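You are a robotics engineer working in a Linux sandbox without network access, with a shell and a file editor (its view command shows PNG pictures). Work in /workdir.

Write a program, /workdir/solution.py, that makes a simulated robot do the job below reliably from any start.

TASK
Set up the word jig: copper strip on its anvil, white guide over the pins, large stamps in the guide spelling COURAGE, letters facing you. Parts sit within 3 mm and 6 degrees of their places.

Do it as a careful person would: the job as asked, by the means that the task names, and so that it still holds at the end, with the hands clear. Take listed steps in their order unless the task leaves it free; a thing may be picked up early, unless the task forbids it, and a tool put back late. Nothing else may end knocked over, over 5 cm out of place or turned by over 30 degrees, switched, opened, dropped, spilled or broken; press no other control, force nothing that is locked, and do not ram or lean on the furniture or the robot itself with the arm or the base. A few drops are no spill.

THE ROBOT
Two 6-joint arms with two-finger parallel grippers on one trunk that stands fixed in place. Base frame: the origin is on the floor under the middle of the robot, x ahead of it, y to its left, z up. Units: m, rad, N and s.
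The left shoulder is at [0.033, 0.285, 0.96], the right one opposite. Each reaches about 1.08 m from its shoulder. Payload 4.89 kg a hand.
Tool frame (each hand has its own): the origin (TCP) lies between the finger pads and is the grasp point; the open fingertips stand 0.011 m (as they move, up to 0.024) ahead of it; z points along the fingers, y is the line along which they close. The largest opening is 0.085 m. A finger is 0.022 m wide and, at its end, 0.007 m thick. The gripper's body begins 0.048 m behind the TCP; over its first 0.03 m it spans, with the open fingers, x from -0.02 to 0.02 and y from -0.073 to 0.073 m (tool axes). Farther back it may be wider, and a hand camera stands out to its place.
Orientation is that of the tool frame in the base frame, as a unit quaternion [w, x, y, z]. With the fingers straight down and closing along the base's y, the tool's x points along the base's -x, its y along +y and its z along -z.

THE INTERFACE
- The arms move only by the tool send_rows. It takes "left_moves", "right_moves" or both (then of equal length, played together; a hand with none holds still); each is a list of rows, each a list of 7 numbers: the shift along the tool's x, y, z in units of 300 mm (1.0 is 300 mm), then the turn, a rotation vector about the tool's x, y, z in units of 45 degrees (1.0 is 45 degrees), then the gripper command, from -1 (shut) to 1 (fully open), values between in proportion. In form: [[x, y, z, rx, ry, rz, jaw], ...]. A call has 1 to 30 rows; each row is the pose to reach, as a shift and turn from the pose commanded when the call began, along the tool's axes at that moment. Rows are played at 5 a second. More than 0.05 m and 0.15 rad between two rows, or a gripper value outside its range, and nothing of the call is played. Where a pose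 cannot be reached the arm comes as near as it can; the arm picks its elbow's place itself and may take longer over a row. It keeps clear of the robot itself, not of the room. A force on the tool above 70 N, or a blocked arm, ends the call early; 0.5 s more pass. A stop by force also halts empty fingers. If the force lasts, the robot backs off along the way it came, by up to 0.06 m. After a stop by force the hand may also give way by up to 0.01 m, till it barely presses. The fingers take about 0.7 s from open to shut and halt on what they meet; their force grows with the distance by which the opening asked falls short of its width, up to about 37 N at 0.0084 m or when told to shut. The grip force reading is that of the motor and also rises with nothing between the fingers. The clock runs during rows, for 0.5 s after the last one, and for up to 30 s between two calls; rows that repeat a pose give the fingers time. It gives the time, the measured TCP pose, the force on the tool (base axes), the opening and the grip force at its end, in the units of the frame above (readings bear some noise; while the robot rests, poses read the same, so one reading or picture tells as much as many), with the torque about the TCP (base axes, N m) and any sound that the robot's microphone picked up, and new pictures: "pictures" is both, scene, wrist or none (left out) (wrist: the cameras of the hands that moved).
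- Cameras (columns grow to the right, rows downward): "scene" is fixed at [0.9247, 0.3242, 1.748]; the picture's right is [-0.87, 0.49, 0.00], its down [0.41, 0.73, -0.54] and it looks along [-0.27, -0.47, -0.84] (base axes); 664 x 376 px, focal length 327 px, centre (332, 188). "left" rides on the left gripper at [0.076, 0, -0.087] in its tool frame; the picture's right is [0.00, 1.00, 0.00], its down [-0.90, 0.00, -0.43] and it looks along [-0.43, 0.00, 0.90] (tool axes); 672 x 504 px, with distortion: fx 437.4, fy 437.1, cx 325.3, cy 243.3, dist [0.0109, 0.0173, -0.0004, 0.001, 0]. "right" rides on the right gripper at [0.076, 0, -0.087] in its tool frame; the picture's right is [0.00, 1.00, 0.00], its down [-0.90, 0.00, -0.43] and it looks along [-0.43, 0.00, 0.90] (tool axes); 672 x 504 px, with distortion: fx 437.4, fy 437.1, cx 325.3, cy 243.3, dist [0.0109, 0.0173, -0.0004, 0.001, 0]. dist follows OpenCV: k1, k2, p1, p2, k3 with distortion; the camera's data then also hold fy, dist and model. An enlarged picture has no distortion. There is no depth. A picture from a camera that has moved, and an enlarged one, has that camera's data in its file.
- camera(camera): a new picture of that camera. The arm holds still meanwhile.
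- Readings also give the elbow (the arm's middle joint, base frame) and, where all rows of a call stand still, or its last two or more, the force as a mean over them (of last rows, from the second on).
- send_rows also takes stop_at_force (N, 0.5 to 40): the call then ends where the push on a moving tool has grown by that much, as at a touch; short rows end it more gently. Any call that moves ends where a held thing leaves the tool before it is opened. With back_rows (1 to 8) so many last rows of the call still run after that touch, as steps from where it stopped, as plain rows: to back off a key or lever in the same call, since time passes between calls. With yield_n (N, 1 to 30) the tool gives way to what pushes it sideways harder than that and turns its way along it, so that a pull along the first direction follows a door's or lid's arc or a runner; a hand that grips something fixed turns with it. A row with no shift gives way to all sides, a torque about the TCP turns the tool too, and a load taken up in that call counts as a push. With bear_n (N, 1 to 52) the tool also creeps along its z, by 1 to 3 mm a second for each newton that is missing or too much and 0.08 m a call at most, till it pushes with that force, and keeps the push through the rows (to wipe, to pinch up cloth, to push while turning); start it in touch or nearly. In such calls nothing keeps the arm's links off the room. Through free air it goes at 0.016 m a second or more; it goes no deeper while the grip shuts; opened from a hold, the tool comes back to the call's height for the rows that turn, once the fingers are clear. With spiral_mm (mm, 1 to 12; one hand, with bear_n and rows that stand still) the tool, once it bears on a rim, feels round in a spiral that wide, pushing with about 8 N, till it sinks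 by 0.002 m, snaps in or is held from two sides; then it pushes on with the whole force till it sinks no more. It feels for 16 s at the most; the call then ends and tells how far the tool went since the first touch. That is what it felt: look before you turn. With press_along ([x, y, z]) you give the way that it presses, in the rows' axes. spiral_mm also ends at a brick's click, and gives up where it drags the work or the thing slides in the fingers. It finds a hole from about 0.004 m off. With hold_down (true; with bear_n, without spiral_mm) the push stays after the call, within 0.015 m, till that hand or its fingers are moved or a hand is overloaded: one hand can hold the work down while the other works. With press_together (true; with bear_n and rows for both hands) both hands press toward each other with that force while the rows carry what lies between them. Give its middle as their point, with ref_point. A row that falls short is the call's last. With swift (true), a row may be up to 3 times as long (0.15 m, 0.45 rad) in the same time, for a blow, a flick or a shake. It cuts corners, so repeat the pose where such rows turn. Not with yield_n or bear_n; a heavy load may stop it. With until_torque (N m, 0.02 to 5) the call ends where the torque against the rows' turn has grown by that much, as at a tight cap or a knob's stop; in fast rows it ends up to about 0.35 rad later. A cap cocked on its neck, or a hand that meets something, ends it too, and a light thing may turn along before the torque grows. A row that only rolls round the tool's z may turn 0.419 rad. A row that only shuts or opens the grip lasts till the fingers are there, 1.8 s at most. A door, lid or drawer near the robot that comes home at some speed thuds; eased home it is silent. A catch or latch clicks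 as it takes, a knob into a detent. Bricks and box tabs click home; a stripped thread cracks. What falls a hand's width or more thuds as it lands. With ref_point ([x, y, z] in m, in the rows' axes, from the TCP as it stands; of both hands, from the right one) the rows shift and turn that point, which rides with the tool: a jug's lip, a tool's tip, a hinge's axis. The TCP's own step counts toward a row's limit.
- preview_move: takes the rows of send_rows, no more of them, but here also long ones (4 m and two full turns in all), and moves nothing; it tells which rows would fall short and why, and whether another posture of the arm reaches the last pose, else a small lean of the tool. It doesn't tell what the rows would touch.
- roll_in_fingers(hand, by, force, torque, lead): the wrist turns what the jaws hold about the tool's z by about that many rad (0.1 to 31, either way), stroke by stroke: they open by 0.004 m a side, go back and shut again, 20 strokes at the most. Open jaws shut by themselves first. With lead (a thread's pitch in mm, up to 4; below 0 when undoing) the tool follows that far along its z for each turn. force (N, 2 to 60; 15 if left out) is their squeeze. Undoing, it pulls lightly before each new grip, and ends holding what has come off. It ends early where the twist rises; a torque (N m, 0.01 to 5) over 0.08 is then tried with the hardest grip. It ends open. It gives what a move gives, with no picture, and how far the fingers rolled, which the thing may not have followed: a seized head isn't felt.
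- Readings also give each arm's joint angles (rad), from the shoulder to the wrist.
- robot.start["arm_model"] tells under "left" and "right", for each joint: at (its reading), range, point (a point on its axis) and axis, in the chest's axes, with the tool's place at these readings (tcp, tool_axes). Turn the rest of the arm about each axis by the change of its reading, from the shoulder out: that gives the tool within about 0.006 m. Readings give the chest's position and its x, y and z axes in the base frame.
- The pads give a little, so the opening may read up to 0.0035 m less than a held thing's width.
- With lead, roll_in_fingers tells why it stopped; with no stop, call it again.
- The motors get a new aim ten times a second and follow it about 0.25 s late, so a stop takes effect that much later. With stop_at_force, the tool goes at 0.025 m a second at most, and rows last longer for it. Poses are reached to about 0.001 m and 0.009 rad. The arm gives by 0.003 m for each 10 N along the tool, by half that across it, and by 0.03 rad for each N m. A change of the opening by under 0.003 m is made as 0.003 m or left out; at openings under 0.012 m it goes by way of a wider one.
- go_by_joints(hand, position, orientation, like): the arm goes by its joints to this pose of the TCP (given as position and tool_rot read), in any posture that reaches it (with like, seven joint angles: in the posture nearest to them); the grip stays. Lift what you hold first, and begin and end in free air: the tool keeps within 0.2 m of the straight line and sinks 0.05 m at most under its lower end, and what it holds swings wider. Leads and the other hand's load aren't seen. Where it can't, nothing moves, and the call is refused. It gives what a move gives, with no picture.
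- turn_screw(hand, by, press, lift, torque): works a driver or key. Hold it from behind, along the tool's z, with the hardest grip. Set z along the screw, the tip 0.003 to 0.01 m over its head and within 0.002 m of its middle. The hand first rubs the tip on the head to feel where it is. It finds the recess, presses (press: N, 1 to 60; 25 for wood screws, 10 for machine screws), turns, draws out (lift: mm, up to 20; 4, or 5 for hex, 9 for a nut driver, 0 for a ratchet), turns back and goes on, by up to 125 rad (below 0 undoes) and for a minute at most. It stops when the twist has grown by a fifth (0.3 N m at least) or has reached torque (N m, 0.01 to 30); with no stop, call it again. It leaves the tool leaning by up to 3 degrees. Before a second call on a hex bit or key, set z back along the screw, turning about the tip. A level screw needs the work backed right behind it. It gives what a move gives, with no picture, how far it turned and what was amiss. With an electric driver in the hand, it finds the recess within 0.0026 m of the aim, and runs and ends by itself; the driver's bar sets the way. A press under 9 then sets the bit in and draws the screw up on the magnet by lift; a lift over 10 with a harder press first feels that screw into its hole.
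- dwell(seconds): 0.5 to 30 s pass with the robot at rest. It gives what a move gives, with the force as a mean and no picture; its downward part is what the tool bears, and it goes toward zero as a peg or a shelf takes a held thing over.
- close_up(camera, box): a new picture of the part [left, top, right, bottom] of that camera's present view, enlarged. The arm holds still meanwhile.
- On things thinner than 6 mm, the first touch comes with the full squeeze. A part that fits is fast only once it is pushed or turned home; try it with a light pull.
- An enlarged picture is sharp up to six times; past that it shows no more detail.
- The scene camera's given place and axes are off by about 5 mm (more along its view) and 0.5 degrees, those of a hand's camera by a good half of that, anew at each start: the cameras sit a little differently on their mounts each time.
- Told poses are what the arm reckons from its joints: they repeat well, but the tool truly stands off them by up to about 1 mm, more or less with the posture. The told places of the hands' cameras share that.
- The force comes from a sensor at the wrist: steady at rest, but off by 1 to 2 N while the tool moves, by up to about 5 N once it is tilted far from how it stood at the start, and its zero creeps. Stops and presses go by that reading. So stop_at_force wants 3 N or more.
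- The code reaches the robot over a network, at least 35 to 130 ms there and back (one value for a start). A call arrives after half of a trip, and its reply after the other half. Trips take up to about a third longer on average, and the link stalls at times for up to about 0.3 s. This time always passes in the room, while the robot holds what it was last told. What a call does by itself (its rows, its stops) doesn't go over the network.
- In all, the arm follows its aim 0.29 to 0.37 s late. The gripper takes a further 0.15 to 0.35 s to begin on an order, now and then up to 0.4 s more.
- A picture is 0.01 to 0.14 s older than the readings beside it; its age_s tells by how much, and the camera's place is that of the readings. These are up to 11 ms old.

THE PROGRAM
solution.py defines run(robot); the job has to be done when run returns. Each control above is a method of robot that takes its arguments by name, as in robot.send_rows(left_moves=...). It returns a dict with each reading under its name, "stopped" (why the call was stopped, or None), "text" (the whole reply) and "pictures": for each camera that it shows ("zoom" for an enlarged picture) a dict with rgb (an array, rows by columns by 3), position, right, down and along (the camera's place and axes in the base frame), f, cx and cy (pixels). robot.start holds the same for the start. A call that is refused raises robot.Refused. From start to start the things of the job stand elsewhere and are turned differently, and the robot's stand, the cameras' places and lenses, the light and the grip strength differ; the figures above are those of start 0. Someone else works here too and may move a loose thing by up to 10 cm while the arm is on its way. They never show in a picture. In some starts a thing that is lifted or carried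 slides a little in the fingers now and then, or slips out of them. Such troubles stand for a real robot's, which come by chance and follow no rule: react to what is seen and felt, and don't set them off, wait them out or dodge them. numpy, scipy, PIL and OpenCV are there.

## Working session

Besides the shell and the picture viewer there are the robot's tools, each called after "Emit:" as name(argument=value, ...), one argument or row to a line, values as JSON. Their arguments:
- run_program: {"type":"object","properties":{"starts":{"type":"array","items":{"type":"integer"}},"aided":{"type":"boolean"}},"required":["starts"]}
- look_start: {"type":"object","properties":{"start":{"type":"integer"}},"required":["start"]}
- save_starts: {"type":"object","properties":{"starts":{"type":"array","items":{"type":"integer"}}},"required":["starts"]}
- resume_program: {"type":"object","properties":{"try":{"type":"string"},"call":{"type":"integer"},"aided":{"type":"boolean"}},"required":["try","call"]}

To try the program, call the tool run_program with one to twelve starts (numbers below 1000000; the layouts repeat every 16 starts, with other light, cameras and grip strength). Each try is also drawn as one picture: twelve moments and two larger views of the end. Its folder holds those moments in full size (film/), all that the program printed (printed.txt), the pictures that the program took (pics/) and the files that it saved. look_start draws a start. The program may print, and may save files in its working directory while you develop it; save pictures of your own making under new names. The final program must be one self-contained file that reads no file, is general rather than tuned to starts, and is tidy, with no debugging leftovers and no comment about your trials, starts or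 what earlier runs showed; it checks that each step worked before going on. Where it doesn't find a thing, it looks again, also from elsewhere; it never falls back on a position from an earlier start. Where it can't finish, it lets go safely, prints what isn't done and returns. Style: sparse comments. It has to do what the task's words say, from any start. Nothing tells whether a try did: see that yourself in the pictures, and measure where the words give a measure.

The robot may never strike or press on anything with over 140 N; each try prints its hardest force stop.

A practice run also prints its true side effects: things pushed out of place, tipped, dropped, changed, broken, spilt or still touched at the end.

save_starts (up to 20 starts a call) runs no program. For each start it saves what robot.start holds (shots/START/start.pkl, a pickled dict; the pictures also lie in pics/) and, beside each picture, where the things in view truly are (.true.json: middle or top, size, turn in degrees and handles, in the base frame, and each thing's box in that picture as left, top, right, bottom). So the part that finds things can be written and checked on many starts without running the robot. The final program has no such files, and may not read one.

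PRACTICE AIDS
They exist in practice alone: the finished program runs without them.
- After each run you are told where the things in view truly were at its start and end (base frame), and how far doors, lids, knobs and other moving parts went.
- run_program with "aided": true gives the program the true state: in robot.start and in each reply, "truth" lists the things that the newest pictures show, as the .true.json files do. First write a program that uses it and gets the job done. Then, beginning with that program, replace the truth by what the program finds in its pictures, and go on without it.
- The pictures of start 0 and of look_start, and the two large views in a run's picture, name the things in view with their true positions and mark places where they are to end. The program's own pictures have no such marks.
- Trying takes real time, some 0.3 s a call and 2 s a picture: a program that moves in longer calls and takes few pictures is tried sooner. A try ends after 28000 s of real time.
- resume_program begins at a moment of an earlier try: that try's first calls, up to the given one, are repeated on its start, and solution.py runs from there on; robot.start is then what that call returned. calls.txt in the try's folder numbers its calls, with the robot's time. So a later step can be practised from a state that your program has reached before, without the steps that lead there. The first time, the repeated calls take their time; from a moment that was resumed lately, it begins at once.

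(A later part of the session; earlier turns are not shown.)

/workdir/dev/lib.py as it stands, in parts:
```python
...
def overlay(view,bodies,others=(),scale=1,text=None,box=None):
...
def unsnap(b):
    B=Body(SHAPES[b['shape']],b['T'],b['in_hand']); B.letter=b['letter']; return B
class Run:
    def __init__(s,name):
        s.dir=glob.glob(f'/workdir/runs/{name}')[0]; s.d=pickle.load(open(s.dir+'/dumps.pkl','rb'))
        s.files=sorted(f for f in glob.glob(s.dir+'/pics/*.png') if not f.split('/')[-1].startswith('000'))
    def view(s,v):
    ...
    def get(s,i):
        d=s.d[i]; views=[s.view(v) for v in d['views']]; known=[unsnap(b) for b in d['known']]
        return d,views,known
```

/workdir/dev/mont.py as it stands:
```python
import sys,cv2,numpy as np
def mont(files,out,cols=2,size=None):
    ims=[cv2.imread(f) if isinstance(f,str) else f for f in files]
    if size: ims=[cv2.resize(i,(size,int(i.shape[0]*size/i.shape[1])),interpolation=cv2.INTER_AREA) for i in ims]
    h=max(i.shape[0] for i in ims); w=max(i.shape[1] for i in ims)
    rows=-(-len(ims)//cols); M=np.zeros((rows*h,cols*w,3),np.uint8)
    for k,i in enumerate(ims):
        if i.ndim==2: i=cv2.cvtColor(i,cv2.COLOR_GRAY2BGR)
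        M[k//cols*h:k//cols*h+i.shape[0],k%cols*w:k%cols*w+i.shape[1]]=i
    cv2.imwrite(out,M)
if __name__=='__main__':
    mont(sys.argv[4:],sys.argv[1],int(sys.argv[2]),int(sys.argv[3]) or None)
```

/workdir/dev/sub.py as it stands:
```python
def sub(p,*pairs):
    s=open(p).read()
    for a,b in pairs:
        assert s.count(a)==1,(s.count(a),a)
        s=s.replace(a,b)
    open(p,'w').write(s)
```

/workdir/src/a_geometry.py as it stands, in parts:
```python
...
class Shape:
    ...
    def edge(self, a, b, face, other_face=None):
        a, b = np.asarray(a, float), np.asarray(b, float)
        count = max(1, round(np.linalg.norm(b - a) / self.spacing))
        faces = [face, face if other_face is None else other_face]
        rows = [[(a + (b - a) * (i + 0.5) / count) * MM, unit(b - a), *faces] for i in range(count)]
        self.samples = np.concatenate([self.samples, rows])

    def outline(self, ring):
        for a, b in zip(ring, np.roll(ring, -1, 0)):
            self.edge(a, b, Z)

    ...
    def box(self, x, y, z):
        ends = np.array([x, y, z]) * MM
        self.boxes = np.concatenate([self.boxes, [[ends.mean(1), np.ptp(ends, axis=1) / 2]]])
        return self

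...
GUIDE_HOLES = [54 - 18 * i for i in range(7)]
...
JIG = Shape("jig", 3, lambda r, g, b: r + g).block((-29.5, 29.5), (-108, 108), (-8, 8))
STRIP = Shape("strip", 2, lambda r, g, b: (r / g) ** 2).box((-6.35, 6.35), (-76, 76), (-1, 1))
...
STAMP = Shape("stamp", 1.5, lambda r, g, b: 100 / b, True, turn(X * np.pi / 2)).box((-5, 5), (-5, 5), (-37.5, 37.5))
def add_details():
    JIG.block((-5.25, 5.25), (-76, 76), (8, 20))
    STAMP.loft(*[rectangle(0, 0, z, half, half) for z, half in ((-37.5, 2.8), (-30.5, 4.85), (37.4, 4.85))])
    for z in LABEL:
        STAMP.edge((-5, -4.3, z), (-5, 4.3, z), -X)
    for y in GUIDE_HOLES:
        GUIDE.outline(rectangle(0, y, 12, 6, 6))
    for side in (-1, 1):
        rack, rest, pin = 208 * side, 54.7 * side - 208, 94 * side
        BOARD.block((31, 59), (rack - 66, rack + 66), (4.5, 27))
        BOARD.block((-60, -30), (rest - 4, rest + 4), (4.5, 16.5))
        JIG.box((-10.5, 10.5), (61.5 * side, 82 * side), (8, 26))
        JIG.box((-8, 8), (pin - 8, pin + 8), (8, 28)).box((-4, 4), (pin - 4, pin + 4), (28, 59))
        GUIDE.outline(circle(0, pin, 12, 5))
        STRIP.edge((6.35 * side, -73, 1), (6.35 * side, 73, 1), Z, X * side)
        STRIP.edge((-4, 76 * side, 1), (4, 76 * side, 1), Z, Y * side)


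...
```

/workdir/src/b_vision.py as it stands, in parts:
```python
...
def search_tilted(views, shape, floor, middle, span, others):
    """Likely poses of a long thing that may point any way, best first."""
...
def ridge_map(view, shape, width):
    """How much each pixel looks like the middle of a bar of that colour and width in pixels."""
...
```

Emit:
run_program(
  starts=[0,2,4,5],
  aided=true,
)

```text
start 0: the program ran to its end; ended at 2419 s after 1484 calls; force stops 0; side effects: none; picture: runs/009_start0/film.png
truly, at the start (base frame, m): copper strip middle [0.79, -0.258, 0.822], turned -90.0 degrees; stamp guide middle [0.891, -0.084, 0.821], turned 111.0 degrees; large letter stamp middle [0.88, 0.174, 0.846], turned -90.0 degrees; large letter stamp middle [0.88, -0.242, 0.846], turned -90.0 degrees; large letter stamp middle [0.88, -0.306, 0.846], turned -90.0 degrees; large letter stamp middle [0.88, -0.274, 0.846], turned -90.0 degrees; large letter stamp middle [0.88, 0.206, 0.846], turned -90.0 degrees; large letter stamp middle [0.88, 0.11, 0.846], turned -90.0 degrees; large letter stamp middle [0.88, 0.142, 0.846], turned -90.0 degrees; word jig middle [0.795, -0.05, 0.842], turned -90.0 degrees
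truly, at the end (base frame, m): copper strip middle [0.795, -0.05, 0.838], turned -90.0 degrees; stamp guide middle [0.795, -0.051, 0.857], turned 90.0 degrees; large letter stamp middle [0.795, 0.004, 0.876], turned -90.0 degrees; large letter stamp middle [0.796, -0.014, 0.876], turned -90.0 degrees; large letter stamp middle [0.796, -0.032, 0.876], turned -90.0 degrees; large letter stamp middle [0.848, -0.158, 0.814], turned 178.0 degrees; large letter stamp middle [0.88, 0.206, 0.846], turned -90.0 degrees; large letter stamp middle [0.88, 0.11, 0.846], turned -90.0 degrees; large letter stamp middle [0.88, 0.142, 0.846], turned -90.0 degrees
truly, parts that move: silverware drawer slides from 0 (shut) to 330 (open) mm: 0 at the start, 0 to 0 on the way, 0 at the end; silver blank length turns from 0 (shut) to 75 (open) degrees: 0 at the start, 0 to 0 on the way, 0 at the end; tool drawer slides from 0 (shut) to 330 (open) mm: 0 at the start, 0 to 0 on the way, 0 at the end; silver blank length turns from 0 (shut) to 75 (open) degrees: 0 at the start, 0 to 0 on the way, 0 at the end; silver blank length turns from 0 (shut) to 75 (open) degrees: 0 at the start, 0 to 0 on the way, 0 at the end; silver blank length turns from 0 (shut) to 75 (open) degrees: 0 at the start, 0 to 0 on the way, 0 at the end; punch lever turns from 0 (shut) to 80 (open) degrees: -0 at the start, -0 to -0 on the way, -0 at the end
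Setback: the stamp slipped out of the fingers.
Setback: the stamp R isn't in sight.
Setback: the stamp R isn't in sight.
Setback: the stamp R isn't in sight.
Setback: the stamp R isn't in sight.
Setback: the stamp R isn't in sight.
Setback: the stamp R isn't in sight.
Setback: the stamp R isn't in sight.
Not in place: R, A, G, E.

start 2: the program ran to its end; ended at 408 s after 217 calls; force stops 0; side effects: none; picture: runs/009_start2/film.png
truly, at the start (base frame, m): copper strip middle [0.64, -0.158, 0.822], turned -90.0 degrees; stamp guide middle [0.573, -0.055, 0.816], turned 91.0 degrees; large letter stamp middle [0.73, 0.274, 0.846], turned -90.0 degrees; large letter stamp middle [0.73, -0.142, 0.846], turned -90.0 degrees; large letter stamp middle [0.73, -0.206, 0.846], turned -90.0 degrees; large letter stamp middle [0.73, -0.174, 0.846], turned -90.0 degrees; large letter stamp middle [0.73, 0.306, 0.846], turned -90.0 degrees; large letter stamp middle [0.73, 0.21, 0.846], turned -90.0 degrees; large letter stamp middle [0.73, 0.242, 0.846], turned -90.0 degrees; spare letter stamp middle [0.73, -0.11, 0.846], turned -90.0 degrees; word jig middle [0.645, 0.05, 0.842], turned -90.0 degrees; blue work board middle [0.685, 0.05, 0.815], turned -90.0 degrees
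truly, at the end (base frame, m): stamp guide middle [0.645, 0.05, 0.857], turned 90.0 degrees; large letter stamp middle [0.645, 0.104, 0.876], turned -90.0 degrees; large letter stamp middle [0.645, 0.086, 0.876], turned -90.0 degrees; large letter stamp middle [0.645, 0.068, 0.876], turned -90.0 degrees; large letter stamp middle [0.645, 0.05, 0.876], turned -90.0 degrees; large letter stamp middle [0.646, 0.032, 0.876], turned -90.0 degrees; large letter stamp middle [0.645, 0.015, 0.876], turned -90.0 degrees; large letter stamp middle [0.645, -0.003, 0.876], turned -90.0 degrees; punch pin middle [0.8, -0.61, 0.873], slid to 0.0 (shut 0.0, open 0.016)
truly, parts that move: silverware drawer slides from 0 (shut) to 330 (open) mm: 0 at the start, 0 to 0 on the way, 0 at the end; silver blank length turns from 0 (shut) to 75 (open) degrees: 0 at the start, 0 to 0 on the way, 0 at the end; tool drawer slides from 0 (shut) to 330 (open) mm: 0 at the start, 0 to 0 on the way, 0 at the end; silver blank length turns from 0 (shut) to 75 (open) degrees: 0 at the start, 0 to 0 on the way, 0 at the end; silver blank length turns from 0 (shut) to 75 (open) degrees: 0 at the start, 0 to 0 on the way, 0 at the end; punch pin slides from 0 (shut) to 16 (open) mm: 0 at the start, 0 to 0 on the way, 0 at the end
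The jig is set up for COURAGE.

start 4: the program ran to its end; ended at 427 s after 222 calls; force stops 0; side effects: none; picture: runs/009_start4/film.png
truly, at the start (base frame, m): copper strip middle [0.74, -0.258, 0.822], turned -90.0 degrees; stamp guide middle [0.895, 0.107, 0.818], turned 100.0 degrees; large letter stamp middle [0.83, 0.174, 0.846], turned -90.0 degrees; large letter stamp middle [0.83, -0.242, 0.846], turned -90.0 degrees; large letter stamp middle [0.83, -0.306, 0.846], turned -90.0 degrees; large letter stamp middle [0.83, -0.274, 0.846], turned -90.0 degrees; large letter stamp middle [0.83, 0.206, 0.846], turned -90.0 degrees; large letter stamp middle [0.83, 0.11, 0.846], turned -90.0 degrees; large letter stamp middle [0.83, 0.142, 0.846], turned -90.0 degrees; spare letter stamp middle [0.83, -0.21, 0.846], turned -90.0 degrees
truly, at the end (base frame, m): stamp guide middle [0.745, -0.05, 0.857], turned 90.0 degrees; large letter stamp middle [0.745, 0.004, 0.876], turned -90.0 degrees; large letter stamp middle [0.745, -0.014, 0.876], turned -90.0 degrees; large letter stamp middle [0.745, -0.032, 0.876], turned -90.0 degrees; large letter stamp middle [0.745, -0.05, 0.876], turned -90.0 degrees; large letter stamp middle [0.745, -0.068, 0.876], turned -90.0 degrees; large letter stamp middle [0.745, -0.086, 0.876], turned -90.0 degrees; large letter stamp middle [0.746, -0.104, 0.876], turned -90.0 degrees
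truly, parts that move: silverware drawer slides from 0 (shut) to 330 (open) mm: 0 at the start, 0 to 0 on the way, 0 at the end; silver blank length turns from 0 (shut) to 75 (open) degrees: 0 at the start, 0 to 0 on the way, 0 at the end; silver blank length turns from 0 (shut) to 75 (open) degrees: 0 at the start, 0 to 0 on the way, 0 at the end; silver blank length turns from 0 (shut) to 75 (open) degrees: 0 at the start, 0 to 0 on the way, 0 at the end; tool drawer slides from 0 (shut) to 330 (open) mm: 0 at the start, 0 to 0 on the way, 0 at the end; silver blank length turns from 0 (shut) to 75 (open) degrees: 0 at the start, 0 to 0 on the way, 0 at the end
The jig is set up for COURAGE.

start 5: the program ran to its end; ended at 461 s after 250 calls; force stops 0; side effects: none; picture: runs/009_start5/film.png
truly, at the start (base frame, m): copper strip middle [0.69, -0.158, 0.822], turned -90.0 degrees; stamp guide middle [0.626, -0.115, 0.817], turned -88.0 degrees; large letter stamp middle [0.78, 0.274, 0.846], turned -90.0 degrees; large letter stamp middle [0.78, -0.142, 0.846], turned -90.0 degrees; large letter stamp middle [0.78, -0.206, 0.846], turned -90.0 degrees; large letter stamp middle [0.78, -0.174, 0.846], turned -90.0 degrees; large letter stamp middle [0.78, 0.306, 0.846], turned -90.0 degrees; large letter stamp middle [0.78, 0.21, 0.846], turned -90.0 degrees; large letter stamp middle [0.78, 0.242, 0.846], turned -90.0 degrees; spare letter stamp middle [0.78, -0.11, 0.846], turned -90.0 degrees; word jig middle [0.695, 0.05, 0.842], turned -90.0 degrees; finished cuff bracelet middle [0.902, 0.35, 0.803], turned -10.0 degrees; blue work board middle [0.735, 0.05, 0.815], turned -90.0 degrees; brass key tag middle [0.895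, 0.45, 0.801], turned -85.0 degrees
truly, at the end (base frame, m): stamp guide middle [0.696, 0.05, 0.857], turned -90.0 degrees; large letter stamp middle [0.695, 0.104, 0.876], turned -90.0 degrees; large letter stamp middle [0.695, 0.086, 0.876], turned -90.0 degrees; large letter stamp middle [0.696, 0.068, 0.876], turned -90.0 degrees; large letter stamp middle [0.695, 0.05, 0.876], turned -90.0 degrees; large letter stamp middle [0.696, 0.032, 0.876], turned -90.0 degrees; large letter stamp middle [0.696, 0.014, 0.876], turned -90.0 degrees; large letter stamp middle [0.696, -0.004, 0.876], turned -90.0 degrees
truly, parts that move: silverware drawer slides from 0 (shut) to 330 (open) mm: 0 at the start, 0 to 0 on the way, 0 at the end; silver blank length turns from 0 (shut) to 75 (open) degrees: 0 at the start, 0 to 0 on the way, 0 at the end; tool drawer slides from 0 (shut) to 330 (open) mm: 0 at the start, 0 to 0 on the way, 0 at the end; silver blank length turns from 0 (shut) to 75 (open) degrees: 0 at the start, 0 to 0 on the way, 0 at the end; silver blank length turns from 0 (shut) to 75 (open) degrees: 0 at the start, 0 to 0 on the way, 0 at the end; silver blank length turns from 0 (shut) to 75 (open) degrees: 0 at the start, 0 to 0 on the way, 0 at the end
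The jig is set up for COURAGE.
```

```bash
cd /workdir && cut -c1-230 runs/009_start0/log.txt | head -60
```

```text
[34 c19 p5] bench [796. -50. 842.] r[ 0. -0. -0.] err[ 0.6 -0.2 -0.1] true yaw -90.0 tilt 0 support 0.72 0.73 [array([-3.9, -0.2,  7.2,  0. , -0. , -0.2]), array([ 1.3, -1.1, -2.1,  0.1,  0. , -0. ])]
[64 c29 p9]  examine guide  True fit0.87 from [892. -84. 821.] to [891. -85. 821.] r[ 0. -0. 21.] err[ 0.4 -0.5  0.4] true yaw 111.0 tilt 0 axis [-36.  93.   0.]
[82 c37 p13]  examine strip  True fit0.95 from [ 790. -258.  821.] to [ 790. -258.  822.] r[ 0.  2. -0.] err[ 0.1 -0.4 -0.1] true yaw -90.0 tilt 0 axis [  0. 100.   0.]
[93 c45 p17] inspect U:0.95/s0.87 R:0.95/s0.86 O:0.95/s0.84 R:0.66/s0.82 => [('U', 0, 0.0), ('R', 0, 0.0), ('O', 0, 0.0), (None, 0, 0.0)]
[108 c55 p21] inspect G:0.92/s0.89 E:0.91/s0.87 C:0.92/s0.86 A:0.90/s0.84 => [('G', 0, 0.0), ('E', 0, 0.0), ('C', 0, 0.0), ('A', 0, 0.0)]
[108 c55 p21] plan strip  right cost 2.9 open 31 depth 7 z [ -3.  18. -98.] cam [ -1. -98. -17.] tip [ 0.  -0.  -4.1] goal [796. -50. 837.] 0.6s
[120 c60 p22]  confirm strip  True n154 s0.79>0.91 moved [ 0.2 -0.2 -0.3 -0.  -0.  -0.1] [ 790. -259.  822.] r[ 0.  2. -0.] err[ 0.3 -0.6 -0.4] true yaw -90.0 tilt 0
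[133 c67 p23]  held strip s0.86 w12.8 moved [ 0.   0.2 -0.8  0.6 -0.   0. ] [846. -50. 858.] r[ 1.  0. -0.] err[ 0.5 -0.1 -1.3] true yaw -90.0 tilt 1
[137 c69 p23]   felt 8 short by [ 0.1 -0.   2.8]
[141 c72 p24]  confirm strip  True n122 s0.81>0.85 moved [ 0.2  3.9  0.6  2.5 -0.1 -0. ] [796. -46. 838.] r[ 3. -0. -0.] err[ 0.7  3.6 -0. ] true yaw -90.0 tilt 0
[141 c72 p24] plan strip  right cost 2.9 open 31 depth 7 z [  0.  22. -98.] cam [ -0. -98. -22.] tip [-0.   0.  -4.1] goal [796. -50. 837.] 0.5s
[145 c75 p25]  confirm strip  True n132 s0.84>0.87 moved [-0.1  3.3 -0.3  0.  -0.1  0. ] [796. -43. 838.] r[ 3. -0. -0.] err[ 0.7  6.9 -0.2] true yaw -90.0 tilt 0
[145 c75 p25] plan strip  right cost 2.9 open 31 depth 7 z [  0.  22. -98.] cam [ -0. -98. -22.] tip [-0.  -0.  -4.1] goal [796. -50. 837.] 0.4s
[149 c79 p26]  confirm strip  True n126 s0.87>0.87 moved [0. 0. 0. 0. 0. 0.] [796. -43. 838.] r[ 3. -0. -0.] err[ 0.7  6.9 -0.2] true yaw -90.0 tilt 0
[159 c85 p27]  held strip s0.67 w12.8 moved [-0.1  0.1  4.4 -8.7  0.  -0.2] [845. -50. 886.] r[-9. -0. -1.] err[0.4 7.2 3.7] true yaw -90.0 tilt 3
[163 c87 p27]   felt 8 short by [-0.   0.1 10.2]
[166 c90 p28]  held strip s0.81 w12.8 moved [ 0.1 -0.2 -5.7 -3.   0.   0.2] [846. -51. 851.] r[-3. -0.  0.] err[ 0.2  6.4 -0.9] true yaw -90.0 tilt 2
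[171 c93 p28]   felt 8 short by [0.3 0.  5.3]
[176 c96 p29]  confirm strip  True n122 s0.71>0.74 moved [ 0.  -1.6  2.9  3.9  0.1 -0.7] [796. -52. 840.] r[ 4.  0. -1.] err[ 0.6  5.2 -0.7] true yaw -90.0 tilt 3
[176 c96 p29] plan strip  right cost 2.9 open 31 depth 7 z [  0.  24. -97.] cam [ -1. -97. -24.] tip [ 0.   0.  -4.1] goal [796. -50. 837.] 0.6s
[179 c99 p30]  confirm strip  True n136 s0.75>0.78 moved [-0.   0.5  0.2 -1.1 -0.1  0.1] [796. -51. 841.] r[ 3. -0. -1.] err[ 0.6  5.7 -0.4] true yaw -90.0 tilt 3
[187 c105 p31]  held strip s0.83 w12.8 moved [ 0.  -0.7 -0.9 -5.6  0.   0.1] [845. -51. 855.] r[-5.  0. -0.] err[ 0.4  4.7 -1.1] true yaw -90.0 tilt 5
[191 c107 p31]   felt 8 short by [-0.1  0.2  4.8]
[196 c110 p32]  confirm strip  True n122 s0.76>0.82 moved [-0.1 -2.1  2.2  1.4  0.1 -0.3] [795. -52. 840.] r[ 1.  0. -0.] err[ 0.4  2.6 -1.4] true yaw -90.0 tilt 2
[196 c110 p32] plan strip  right cost 2.9 open 31 depth 7 z [ -0.  20. -98.] cam [ -1. -98. -20.] tip [-0.   0.  -4.1] goal [796. -50. 837.] 0.6s
[200 c113 p33]  confirm strip  True n136 s0.82>0.87 moved [-0.  -3.   0.3 -1.1  0.  -0. ] [795. -55. 840.] r[ 0.  0. -0.] err[ 0.4 -0.4 -1.1] true yaw -90.0 tilt 2
[200 c113 p33] plan strip  right cost 2.9 open 31 depth 7 z [ -0.  18. -98.] cam [ -1. -98. -18.] tip [-0.   0.  -4.1] goal [796. -50. 837.] 0.5s
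[204 c117 p34]  confirm strip  True n124 s0.87>0.87 moved [0. 0. 0. 0. 0. 0.] [795. -55. 840.] r[ 0.  0. -0.] err[ 0.4 -0.4 -1.1] true yaw -90.0 tilt 2
[212 c123 p35]  held strip s0.86 w12.8 moved [ 0.   0.1  0.2 -2.5 -0.   0.1] [846. -50. 856.] r[-3.  0.  0.] err[ 0.9  0.4 -1.2] true yaw -90.0 tilt 3
[221 c128 p36]  confirm strip  True n122 s0.73>0.83 moved [-0.3 -1.9  0.3  2.8 -0.3 -0.2] [795. -52. 838.] r[ 3. -0. -0.] err[ 0.3 -2.2 -0.3] true yaw -90.0 tilt 0
[221 c128 p36] plan strip  right cost 2.9 open 31 depth 7 z [  0. -13. -99.] cam [ -0. -99.  13.] tip [ 0.   0.  -4.1] goal [796. -50. 837.] 0.5s
[224 c131 p37]  confirm strip  True n133 s0.80>0.87 moved [ 0.1 -0.  -0.4 -0.6 -0.   0.3] [795. -52. 837.] r[ 2. -0.  0.] err[ 0.3 -2.1 -0.7] true yaw -90.0 tilt 0
[233 c137 p38]  held strip s0.85 w12.8 moved [-0.   1.9 -0.9 -2.2 -0.  -0. ] [845. -48. 857.] r[-2. -0. -0.] err[ 0.3 -0.5 -1.1] true yaw -90.0 tilt 3
[237 c139 p38]   felt 8 short by [-0.2  0.7  2.2]
[242 c142 p39]  confirm strip  True n122 s0.83>0.88 moved [ 0.2 -3.   0.   0.6  0.  -0. ] [796. -53. 837.] r[ 1.  0. -0.] err[ 0.7 -4.2 -0.6] true yaw -90.0 tilt 0
[242 c142 p39] plan strip  right cost 2.9 open 31 depth 7 z [  0.  18. -98.] cam [ -0. -98. -18.] tip [-0.  -0.  -4.1] goal [796. -50. 837.] 0.4s
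[245 c145 p40]  confirm strip  True n122 s0.85>0.85 moved [0. 0. 0. 0. 0. 0.] [796. -53. 837.] r[ 1.  0. -0.] err[ 0.7 -4.2 -0.6] true yaw -90.0 tilt 0
[253 c150 p41]  held strip s0.85 w12.8 moved [ 0.   3.8 -0.2 -0.1 -0.   0.1] [845. -46. 853.] r[-0. -0.  0.] err[0.3 0.  0.2] true yaw -90.0 tilt 1
[262 c155 p42]  confirm strip  True n122 s0.85>0.85 moved [0. 0. 0. 0. 0. 0.] [796. -50. 837.] r[ 0. -0. -0.] err[ 0.6 -0.2 -0.6] true yaw -90.0 tilt 0
[262 c155 p42] plan guide  left cost 0.6 open 48 depth 18 z [ 19. -46. -87.] cam [-31.  81. -50.] tip [-0.  -0.  -0.5] goal [796. -50. 856.] 1.5s
[283 c163 p43]  confirm guide  True n262 s0.56>0.79 moved [ 0.3  0.5 -0.3  0.   1.   0.1] [892. -84. 821.] r[-0.  1. 21.] err[0.5 0.1 0.2] true yaw 111.0 tilt 0
[292 c169 p44]  held guide s0.76 w30.1 moved [ 0.1 -0.4  0.1 -0.1  0.2 -0. ] [847. -50. 897.] r[-0.  0. -0.] err[ 0.8 -1.1 -0.2] true yaw 90.0 tilt 0
[292 c169 p44]  confirm strip  True n120 s0.79>0.88 moved [ 0.4 -0.   0.4  0.   1.   0.1] [796. -50. 838.] r[0. 1. 0.] err[ 1.  -0.3 -0.2] true yaw -90.0 tilt 0
[298 c171 p44]   felt 8 short by [ 0.7 -0.2  3.4]
[302 c174 p45]  confirm guide  True n254 s0.75>0.80 moved [ 0.   0.2  0.1 -0.1  1.1 -0. ] [796. -50. 856.] r[-0.  1. -0.] err[ 0.6 -0.1 -0.5] true yaw 90.0 tilt 0
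[302 c174 p45] plan stamp C left cost 0.9 open 28 depth 18 z [ -0. -34. -94.] cam [  0.  94. -34.] tip [ 0.  -6.8 23.3] goal [796.   4. 876.] 1.6s
[309 c178 p46]  confirm stamp C True n83 s0.71>0.71 moved [0. 0. 0. 0. 0. 0.] [881. 174. 846.] r[ 0.  0. -0.] err[ 0.7 -0.3 -0.1] true yaw -90.0 tilt 0 C:0.96/s0.80
[322 c185 p47]  held stamp s0.77 w10.1 moved [ 0.1  0.9 -0.   0.8 -0.1 -0. ] [846.   4. 916.] r[ 1. -0.  0.] err[ 0.1 -0.5 -0.1] true yaw -90.0 tilt 0
[332 c190 p48]  confirm stamp C True n107 s0.74>0.74 moved [0. 0. 0. 0. 0. 0.] [796.   4. 876.] r[ 0. -0. -0.] err[ 0.6 -0.1 -0.1] true yaw -90.0 tilt 0 C:0.91/s0.74
[332 c190 p48] plan stamp O right cost 0.9 open 28 depth 18 z [  0.  17. -98.] cam [ -0. -98. -17.] tip [ 0.  -2.3 21.4] goal [796. -14. 876.] 1.6s
[345 c195 p49]  confirm stamp O True n107 s0.74>0.74 moved [0. 0. 0. 0. 0. 0.] [ 880. -242.  846.] r[ 0.  0. -0.] err[ 0.5 -0.3 -0.1] true yaw -90.0 tilt 0 O:0.97/s0.83
[358 c202 p50]  held stamp s0.73 w10.1 moved [-0.2  1.5 -1.  -1.1  0.2 -0. ] [846. -13. 915.] r[-1.  0. -0.] err[-0.1  1.2 -1.7] true yaw -90.0 tilt 1
[368 c207 p51]  confirm stamp O True n108 s0.65>0.65 moved [0. 0. 0. 0. 0. 0.] [796. -14. 876.] r[ 0. -0. -0.] err[-0.4 -0.1 -0.1] true yaw -90.0 tilt 0 O:0.97/s0.70
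[368 c207 p51] plan stamp U right cost 0.9 open 28 depth 18 z [  0.  17. -98.] cam [ -0. -98. -17.] tip [ 0.  -2.2 21.4] goal [796. -32. 876.] 1.6s
[375 c211 p52]  confirm stamp U True n118 s0.63>0.63 moved [0. 0. 0. 0. 0. 0.] [ 880. -306.  846.] r[ 0.  0. -0.] err[ 0.5 -0.3 -0.1] true yaw -90.0 tilt 0 U:0.98/s0.76
[388 c218 p53]  held stamp s0.71 w10.1 moved [ 0.1  1.9 -1.3 -1.2 -0.3  0. ] [844. -29. 916.] r[-1. -0. -0.] err[ 0.   1.6 -1.1] true yaw -90.0 tilt 0
[399 c223 p54]  confirm stamp U True n108 s0.58>0.58 moved [0. 0. 0. 0. 0. 0.] [796. -32. 876.] r[ 0. -0. -0.] err[-0.4 -0.1 -0.1] true yaw -90.0 tilt 0 U:0.97/s0.63
[399 c223 p54] plan stamp R right cost 0.8 open 28 depth 18 z [  -0.    0. -100.] cam [  -0. -100.   -0.] tip [ 0.  -4.5 19.5] goal [796. -50. 876.] 1.4s
[406 c227 p55]  confirm stamp R True n120 s0.62>0.62 moved [0. 0. 0. 0. 0. 0.] [ 880. -274.  846.] r[ 0.  0. -0.] err[ 0.5 -0.3 -0.1] true yaw -90.0 tilt 0 R:0.97/s0.72
[416 c232 p55] STOPPED stopped in row 7 (right hand): the held thing left the tool; the commanded pose is now the measured one
```

```bash
cd /workdir && for s in 2 4 5; do echo == $s; grep -E "bench|examine|find|felt|>>>|STOP|end|TEXT|guide" runs/009_start$s/log.txt | cut -c1-220; done
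```

```text
== 2
[31 c17 p5] bench [645.  50. 842.] r[ 0. -0. -0.] err[ 0.3  0.2 -0.5] true yaw -90.0 tilt 0 support 0.68 0.73 [array([ 0.4,  2.2,  2.7,  0.3,  0. , -0. ]), array([-0.4, -0.1,  4.9,  0.3,  0.1,  0.1])]
[61 c27 p9]  examine guide  True fit0.77 from [573. -55. 816.] to [573. -55. 817.] r[  0. -19.   1.] err[-0.5 -0.3  0.6] true yaw 91.0 tilt 19 axis [ -1. 100.  -0.]
[78 c34 p13]  examine strip  True fit0.94 from [ 640. -158.  821.] to [ 640. -158.  822.] r[ 0.  1. -0.] err[-0.2 -0.1 -0.5] true yaw -90.0 tilt 0 axis [  0. 100.   0.]
[130 c66 p23]   felt 8 short by [-0.2  0.   2.3]
[135 c69 p24] plan guide  right cost 0.5 open 48 depth 18 z [ 33.   0. -94.] cam [   1. -100.    0.] tip [-0.  0. -6.] goal [645.  50. 856.] 0.5s
[141 c73 p25]  confirm guide  True n244 s0.77>0.83 moved [-0.5  0.2 -0.1 -0.1  1.  -0. ] [572. -55. 816.] r[ -0. -18.   1.] err[-0.9 -0.2  0.4] true yaw 91.0 tilt 19
[152 c80 p26]  held guide s0.78 w30.0 moved [ 0.2  0.3 -0.8  0.1  0.2 -0.1] [596.  51. 895.] r[ 0.  0. -0.] err[-0.2  0.2 -0.8] true yaw 90.0 tilt 1
[164 c86 p27]  confirm guide  True n238 s0.80>0.80 moved [0. 0. 0. 0. 0. 0.] [645.  50. 856.] r[ 0. -0. -0.] err[ 0.3  0.2 -1. ] true yaw 90.0 tilt 0
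[408 c217] >>> The jig is set up for COURAGE.
[408 c217 p52] end 361s real, cpu 43
== 4
[32 c18 p5] bench [745. -50. 841.] r[-0. -0. -0.] err[-0.1  0.4 -0.5] true yaw -90.0 tilt 0 support 0.69 0.72 [array([ 3.8, -1.2,  5.3, -0.1,  0.1, -0.2]), array([ 1.8, -0.6,  4.2,  0.2,  0.2,  0.3])]
[57 c26 p9]  examine guide  True fit0.78 from [895. 107. 818.] to [896. 108. 817.] r[ 1. 11. 10.] err[ 0.7  1.  -1. ] true yaw 100.0 tilt 11 axis [-17.  98.   3.]
[80 c36 p13]  examine strip  True fit0.94 from [ 740. -258.  821.] to [ 739. -257.  821.] r[-0.  2. -0.] err[-0.5  0.5 -0.8] true yaw -90.0 tilt 0 axis [  0. 100.  -1.]
[140 c72 p24] plan guide  left cost 0.6 open 48 depth 18 z [-11. -34. -93.] cam [-23.  92. -31.] tip [-0.  -0.  -2.2] goal [745. -50. 856.] 2.3s
[156 c78 p25]  confirm guide  True n258 s0.45>0.77 moved [-0.7 -1.2  0.6  0.2  0.8  0.1] [895. 107. 818.] r[ 1. 11. 10.] err[ 0.3 -0.3 -0.3] true yaw 100.0 tilt 11
[172 c86 p26]  held guide s0.75 w30.0 moved [ 0.1 -0.2  0.  -0.3  0.1 -0.1] [795. -49. 896.] r[-0.  0. -0.] err[ 0.5 -0.   0.4] true yaw 90.0 tilt 1
[183 c91 p27]  confirm guide  True n250 s0.76>0.76 moved [0. 0. 0. 0. 0. 0.] [745. -50. 856.] r[-0. -0. -0.] err[-0.1  0.4 -1. ] true yaw 90.0 tilt 0
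[427 c222] >>> The jig is set up for COURAGE.
[427 c222 p52] end 372s real, cpu 45
== 5
[31 c17 p5] bench [695.  51. 841.] r[-0. -0. -0.] err[ 0.1  1.  -1. ] true yaw -90.0 tilt 0 support 0.64 0.7 [array([ 2.1,  0.3, -0.4,  0.1, -0. ,  0. ]), array([-1.5,  1.1, -0.1,  0.2, -0. ,  0.3])]
[59 c27 p9]  examine guide  True fit0.77 from [ 625. -114.  816.] to [ 625. -115.  817.] r[  0. -24.   1.] err[-0.9  0.4  0.3] true yaw -88.0 tilt 24 axis [ -2. 100.  -0.]
[77 c35 p13]  examine strip  True fit0.93 from [ 690. -157.  821.] to [ 689. -157.  822.] r[-0.  2. -0.] err[-0.7  1.1 -0.5] true yaw -90.0 tilt 0 axis [  0. 100.  -1.]
[186 c102 p30] plan guide  right cost 0.5 open 48 depth 18 z [ 41.   1. -91.] cam [   2. -100.    0.] tip [ 0.  0. -6.] goal [695.  51. 855.] 0.5s
[199 c108 p31]  confirm guide  True n250 s0.45>0.84 moved [-0.9 -0.2 -0.5  0.1  0.8 -0.1] [ 624. -115.  817.] r[  0. -23.   1.] err[-1.6  0.2 -0.5] true yaw -88.0 tilt 24
[210 c115 p32]  held guide s0.80 w30.0 moved [ 0.1  0.8 -0.7  0.2  0.2 -0.4] [647.  52. 894.] r[-0.  0. -1.] err[-0.4  2.1 -0.7] true yaw -90.0 tilt 1
[217 c118 p32]   felt 8 short by [-0.   0.   4.1]
[221 c121 p33]  confirm guide  True n246 s0.81>0.81 moved [0. 0. 0. 0. 0. 0.] [695.  51. 855.] r[-0. -0. -0.] err[ 0.1  1.  -1.5] true yaw -90.0 tilt 0
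[461 c250] >>> The jig is set up for COURAGE.
[461 c250 p58] end 404s real, cpu 44
```

```bash
cd /workdir && sed -n 61,85p runs/009_start0/log.txt | cut -c1-220; cat > dev/t13.py <<'E'
exec(open('/workdir/dev/lib.py').read())
r=Run('009_start0'); ims=[]
for i,dd in enumerate(r.d):
    if dd['tag'] in('held','confirm') and dd['body']['shape']=='strip' and dd['views'][0]['pic'] in (22,23,24,25,39):
        d,views,known=r.get(i); v=views[0]; b=unsnap(d['after']); known=[k for k in known if k.shape is not STRIP]
        ims.append(overlay(v,[b],known,scale=2,text=f"{i} p{v.pic}",box=(240,0,420,504)))
mont(ims,'/workdir/tmp/m.png',5)
print([(i,d['shape'],[v['pic'] for v in d['views']]) for i,d in enumerate(r.d) if d['tag']=='find'][:8])
E
python dev/t13.py
```

```text
[416 c232] >>> Setback: the stamp slipped out of the fingers.
[435 c243 p58]  confirm guide  True n928 s0.72>0.77 moved [ 0.1 -0.4  0.4  0.2 -1.1  0. ] [796. -50. 857.] r[ 0.  0. -0.] err[ 0.7  0.5 -0.2] true yaw 90.0 tilt 0
[435 c243 p58]  confirm strip  True n0 s0.00>0.00 moved [0. 0. 0. 0. 0. 0.] [796. -50. 838.] r[0. 1. 0.] err[ 1.  -0.3 -0.2] true yaw -90.0 tilt 0
[446 c251 p62] inspect E:0.33/s0.06 E:0.26/s0.09 R:0.20/s0.09 R:0.67/s0.83 => [None, None, None, (None, 0, 0.0)]
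[455 c259 p66] inspect C:0.95/s0.81 O:0.97/s0.78 U:0.95/s0.81 R:0.24/s0.22 R:0.25/s0.08 E:0.34/s0.10 E:0.25/s0.14 => [('C', 0, 0.0), ('O', 0, 0.0), ('U', 0, 0.0), None, None, None, None]
[472 c269 p70]  examine stamp  False fit0.44 E:0.30/s0.44 fit0.35 C:0.06/s0.35 from [ 963. -107.  803.] to [ 959. -108.  807.] r[ 73. -66.  63.] err[110.7  50.   -6.7] true yaw 178.0 tilt 90 axis [  -2. -100.   -3.]
[484 c279 p74]  examine stamp  False fit0.40 E:0.11/s0.40 fit0.31 E:0.32/s0.31 from [ 963. -152.  803.] to [ 958. -148.  807.] r[-89.   3.   2.] err[ 78.1  61.6 -39.4] true yaw -90.0 tilt 0 axis [  1. 100.   1.]
[484 c279 p74] find stamp False 18s
[513 c298 p80]  confirm guide  True n1234 s0.79>0.79 moved [0. 0. 0. 0. 0. 0.] [796. -50. 857.] r[ 0.  0. -0.] err[ 0.7  0.5 -0.2] true yaw 90.0 tilt 0
[513 c298 p80]  confirm strip  True n0 s0.00>0.00 moved [0. 0. 0. 0. 0. 0.] [796. -50. 838.] r[0. 1. 0.] err[ 1.  -0.3 -0.2] true yaw -90.0 tilt 0
[529 c308 p84] inspect E:0.30/s0.08 A:0.29/s0.08 E:0.26/s0.08 R:0.67/s0.82 => [None, None, None, (None, 0, 0.0)]
[543 c318 p88] inspect G:0.91/s0.89 E:0.92/s0.87 A:0.27/s0.09 A:0.91/s0.85 => [('G', 0, 0.0), ('E', 0, 0.0), None, ('A', 0, 0.0)]
[559 c328 p92] inspect C:0.96/s0.80 O:0.97/s0.76 U:0.95/s0.81 O:0.23/s0.23 E:0.28/s0.09 E:0.33/s0.09 E:0.24/s0.13 => [('C', 0, 0.0), ('O', 0, 0.0), ('U', 0, 0.0), None, None, None, None]
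[579 c339 p96]  examine stamp  False fit0.41 R:0.24/s0.41 fit0.23 E:0.26/s0.23 from [962. -83. 805.] to [959. -77. 807.] r[-90.   4.   2.] err[111.3  80.7  -6.6] true yaw 178.0 tilt 90 axis [  2. 100.  -1.]
[579 c339 p96] find stamp False 14s
[616 c361 p102]  confirm guide  True n815 s0.80>0.80 moved [0. 0. 0. 0. 0. 0.] [796. -50. 857.] r[ 0.  0. -0.] err[ 0.7  0.5 -0.2] true yaw 90.0 tilt 0
[616 c361 p102]  confirm strip  True n0 s0.00>0.00 moved [0. 0. 0. 0. 0. 0.] [796. -50. 838.] r[0. 1. 0.] err[ 1.  -0.3 -0.2] true yaw -90.0 tilt 0
[632 c371 p106] inspect A:0.31/s0.08 R:0.24/s0.10 A:0.21/s0.07 R:0.67/s0.84 => [None, None, None, (None, 0, 0.0)]
[646 c381 p110] inspect G:0.91/s0.89 E:0.92/s0.86 E:0.21/s0.09 A:0.91/s0.85 => [('G', 0, 0.0), ('E', 0, 0.0), None, ('A', 0, 0.0)]
[662 c391 p114] inspect C:0.95/s0.81 O:0.97/s0.77 U:0.95/s0.80 R:0.19/s0.23 E:0.26/s0.08 E:0.32/s0.08 E:0.25/s0.16 => [('C', 0, 0.0), ('O', 0, 0.0), ('U', 0, 0.0), None, None, None, None]
[681 c401 p118]  examine stamp  False fit0.44 E:0.28/s0.44 fit0.36 C:0.05/s0.36 from [963. -98. 804.] to [959. -97. 807.] r[ 70. -68.  66.] err[111.   60.7  -6.9] true yaw 178.0 tilt 90 axis [  -2. -100.   -0.]
[702 c414 p122]  examine stamp  False fit0.41 C:0.07/s0.41 fit0.26 C:0.19/s0.26 from [ 961. -152.  804.] to [ 962. -154.  805.] r[-87. -28. -30.] err[ 82.   56.  -41.5] true yaw -90.0 tilt 0 axis [  2. 100.   0.]
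[702 c414 p122] find stamp False 26s
[702 c414] >>> Setback: the stamp R isn't in sight.
[720 c425 p125]  confirm guide  True n286 s0.77>0.77 moved [0. 0. 0. 0. 0. 0.] [796. -50. 857.] r[ 0.  0. -0.] err[ 0.7  0.5 -0.2] true yaw 90.0 tilt 0
[(0, 'guide', [2, 3, 4, 5]), (2, 'strip', [2, 3, 4, 5]), (67, 'stamp', [56, 57, 58]), (93, 'stamp', [75, 76, 77, 78, 79, 80]), (115, 'stamp', [97, 98, 99, 100, 101, 102]), (130, 'stamp', [123, 124, 125]), (156, 'stamp', [138, 139, 140, 141, 142, 143]), (182, 'stamp', [164, 165, 166, 167, 168, 169])]
```

View /workdir/tmp/m.png

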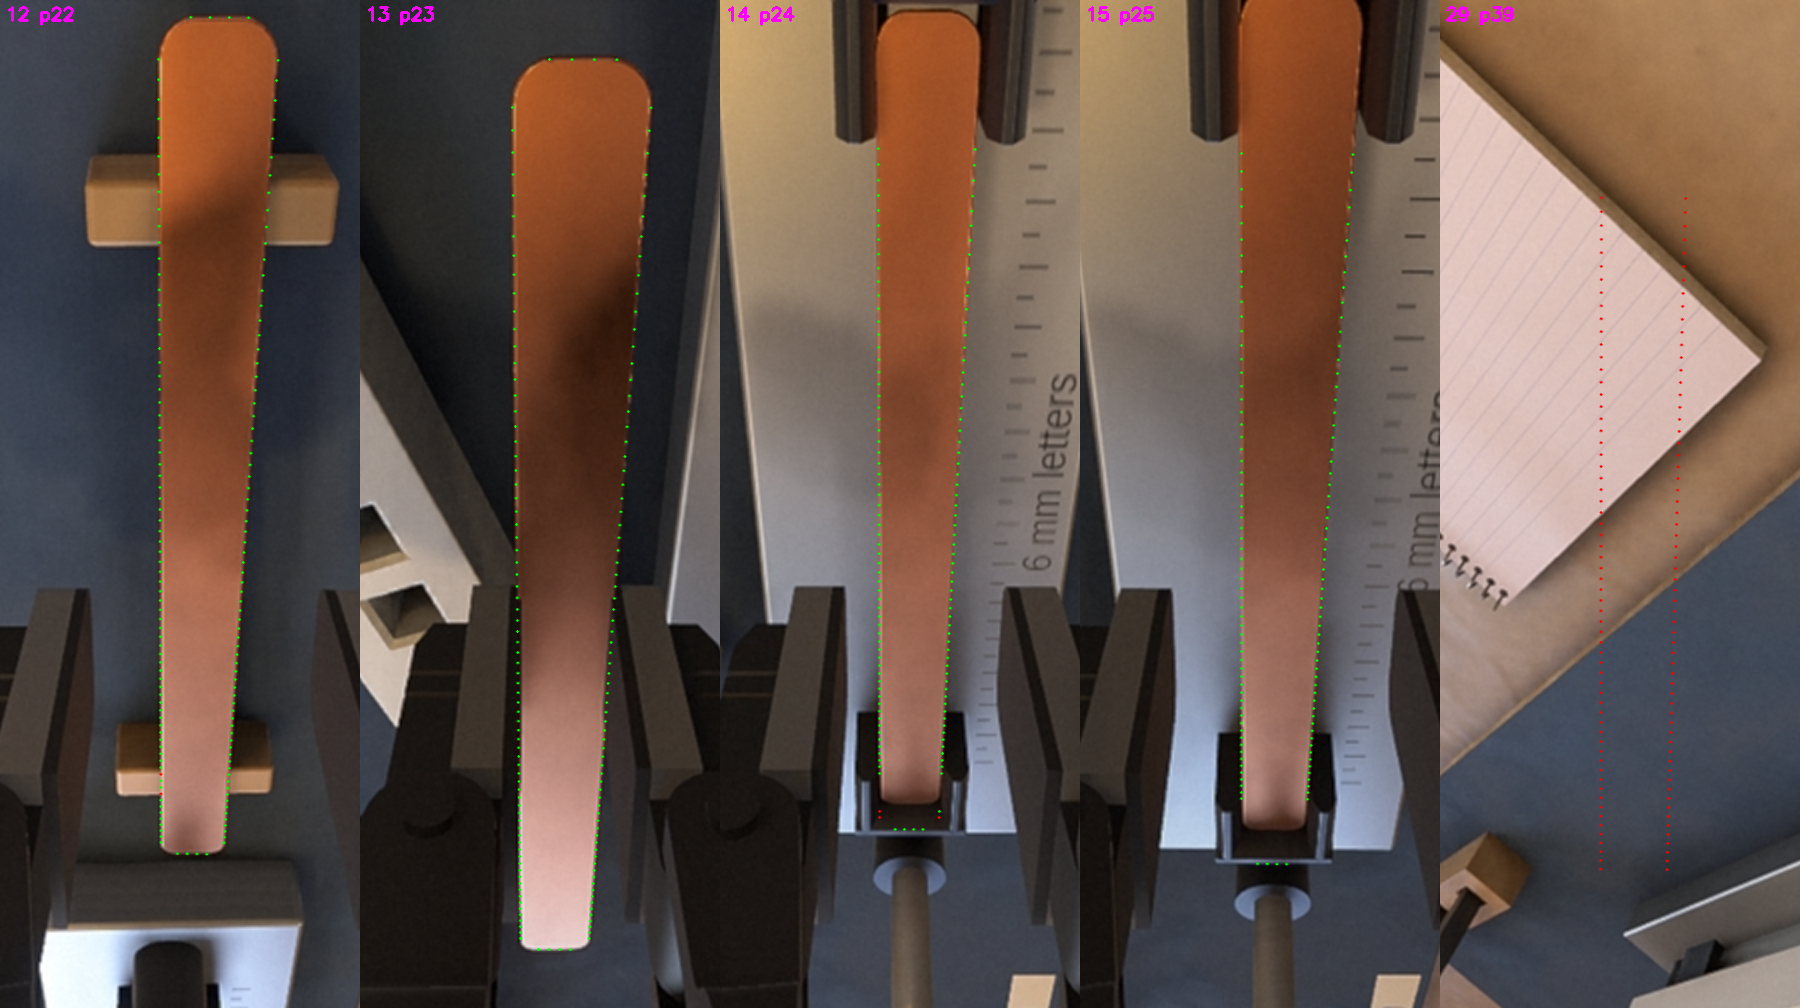

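```bash
cd /workdir && python - <<'P'
exec(open('dev/sub.py').read())
sub('dev/lib.py',("""s.files=sorted(f for f in glob.glob(s.dir+'/pics/*.png') if not f.split('/')[-1].startswith('000'))""","""s.files=sorted((f for f in glob.glob(s.dir+'/pics/*.png') if not f.split('/')[-1].startswith('000')),key=lambda f:int(f.split('/')[-1].split('_')[0]))"""))
sub('src/a_geometry.py',("""        JIG.box((-10.5, 10.5), (61.5 * side, 82 * side), (8, 26))
""","""        JIG.box((-10.5, 10.5), (79 * side, 82 * side), (8, 26))
        for wall in ((-10.5, -8), (8, 10.5)):
            JIG.box(wall, (61.5 * side, 82 * side), (8, 26))
"""),
("""        STRIP.edge((6.35 * side, -73, 1), (6.35 * side, 73, 1), Z, X * side)
        STRIP.edge((-4, 76 * side, 1), (4, 76 * side, 1), Z, Y * side)
""",""),
("""    for y in GUIDE_HOLES:
""","""    end = np.array([(np.copysign(2.35, np.cos(a)) + 4 * np.cos(a), 72 + 4 * np.sin(a), 1)
                    for a in np.linspace(0, np.pi, 14)])
    STRIP.outline(np.concatenate([end, end * (-1, -1, 1)]))
    for y in GUIDE_HOLES:
"""))
P
cat > dev/t14.py <<'E'
exec(open('/workdir/dev/lib.py').read())
r=Run('009_start0'); ims=[]
d,views,known=r.get(67)
for v in views:
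    eye=v.T@v.mount.T; ims.append(v.rgb.astype(np.uint8)[...,::-1])
for v in views:
    eye=v.T@v.mount.T; rm=ridge_map(v,STAMP,0.01*v.f*-eye[2,2]/(eye[2,3]-0.815)); ims.append((rm*255).astype(np.uint8))
mont(ims,'/workdir/tmp/m.png',3)
for s,T in search_tilted(views,STAMP,0.8,d['middle'],d['span'],known): print(round(s,2),T[:3,3],T[:3,2])
print(d['middle'])
E
python dev/t14.py
```

```text
0.84 [ 0.79 -0.08  0.87] [0.07 1.   0.  ]
0.82 [ 0.96 -0.15  0.81] [ 0. -1.  0.]
0.82 [ 0.96 -0.11  0.8 ] [ 0. -1.  0.]
0.8 [ 0.96 -0.09  0.8 ] [ 0. -1.  0.]
[ 0.84 -0.16]
```

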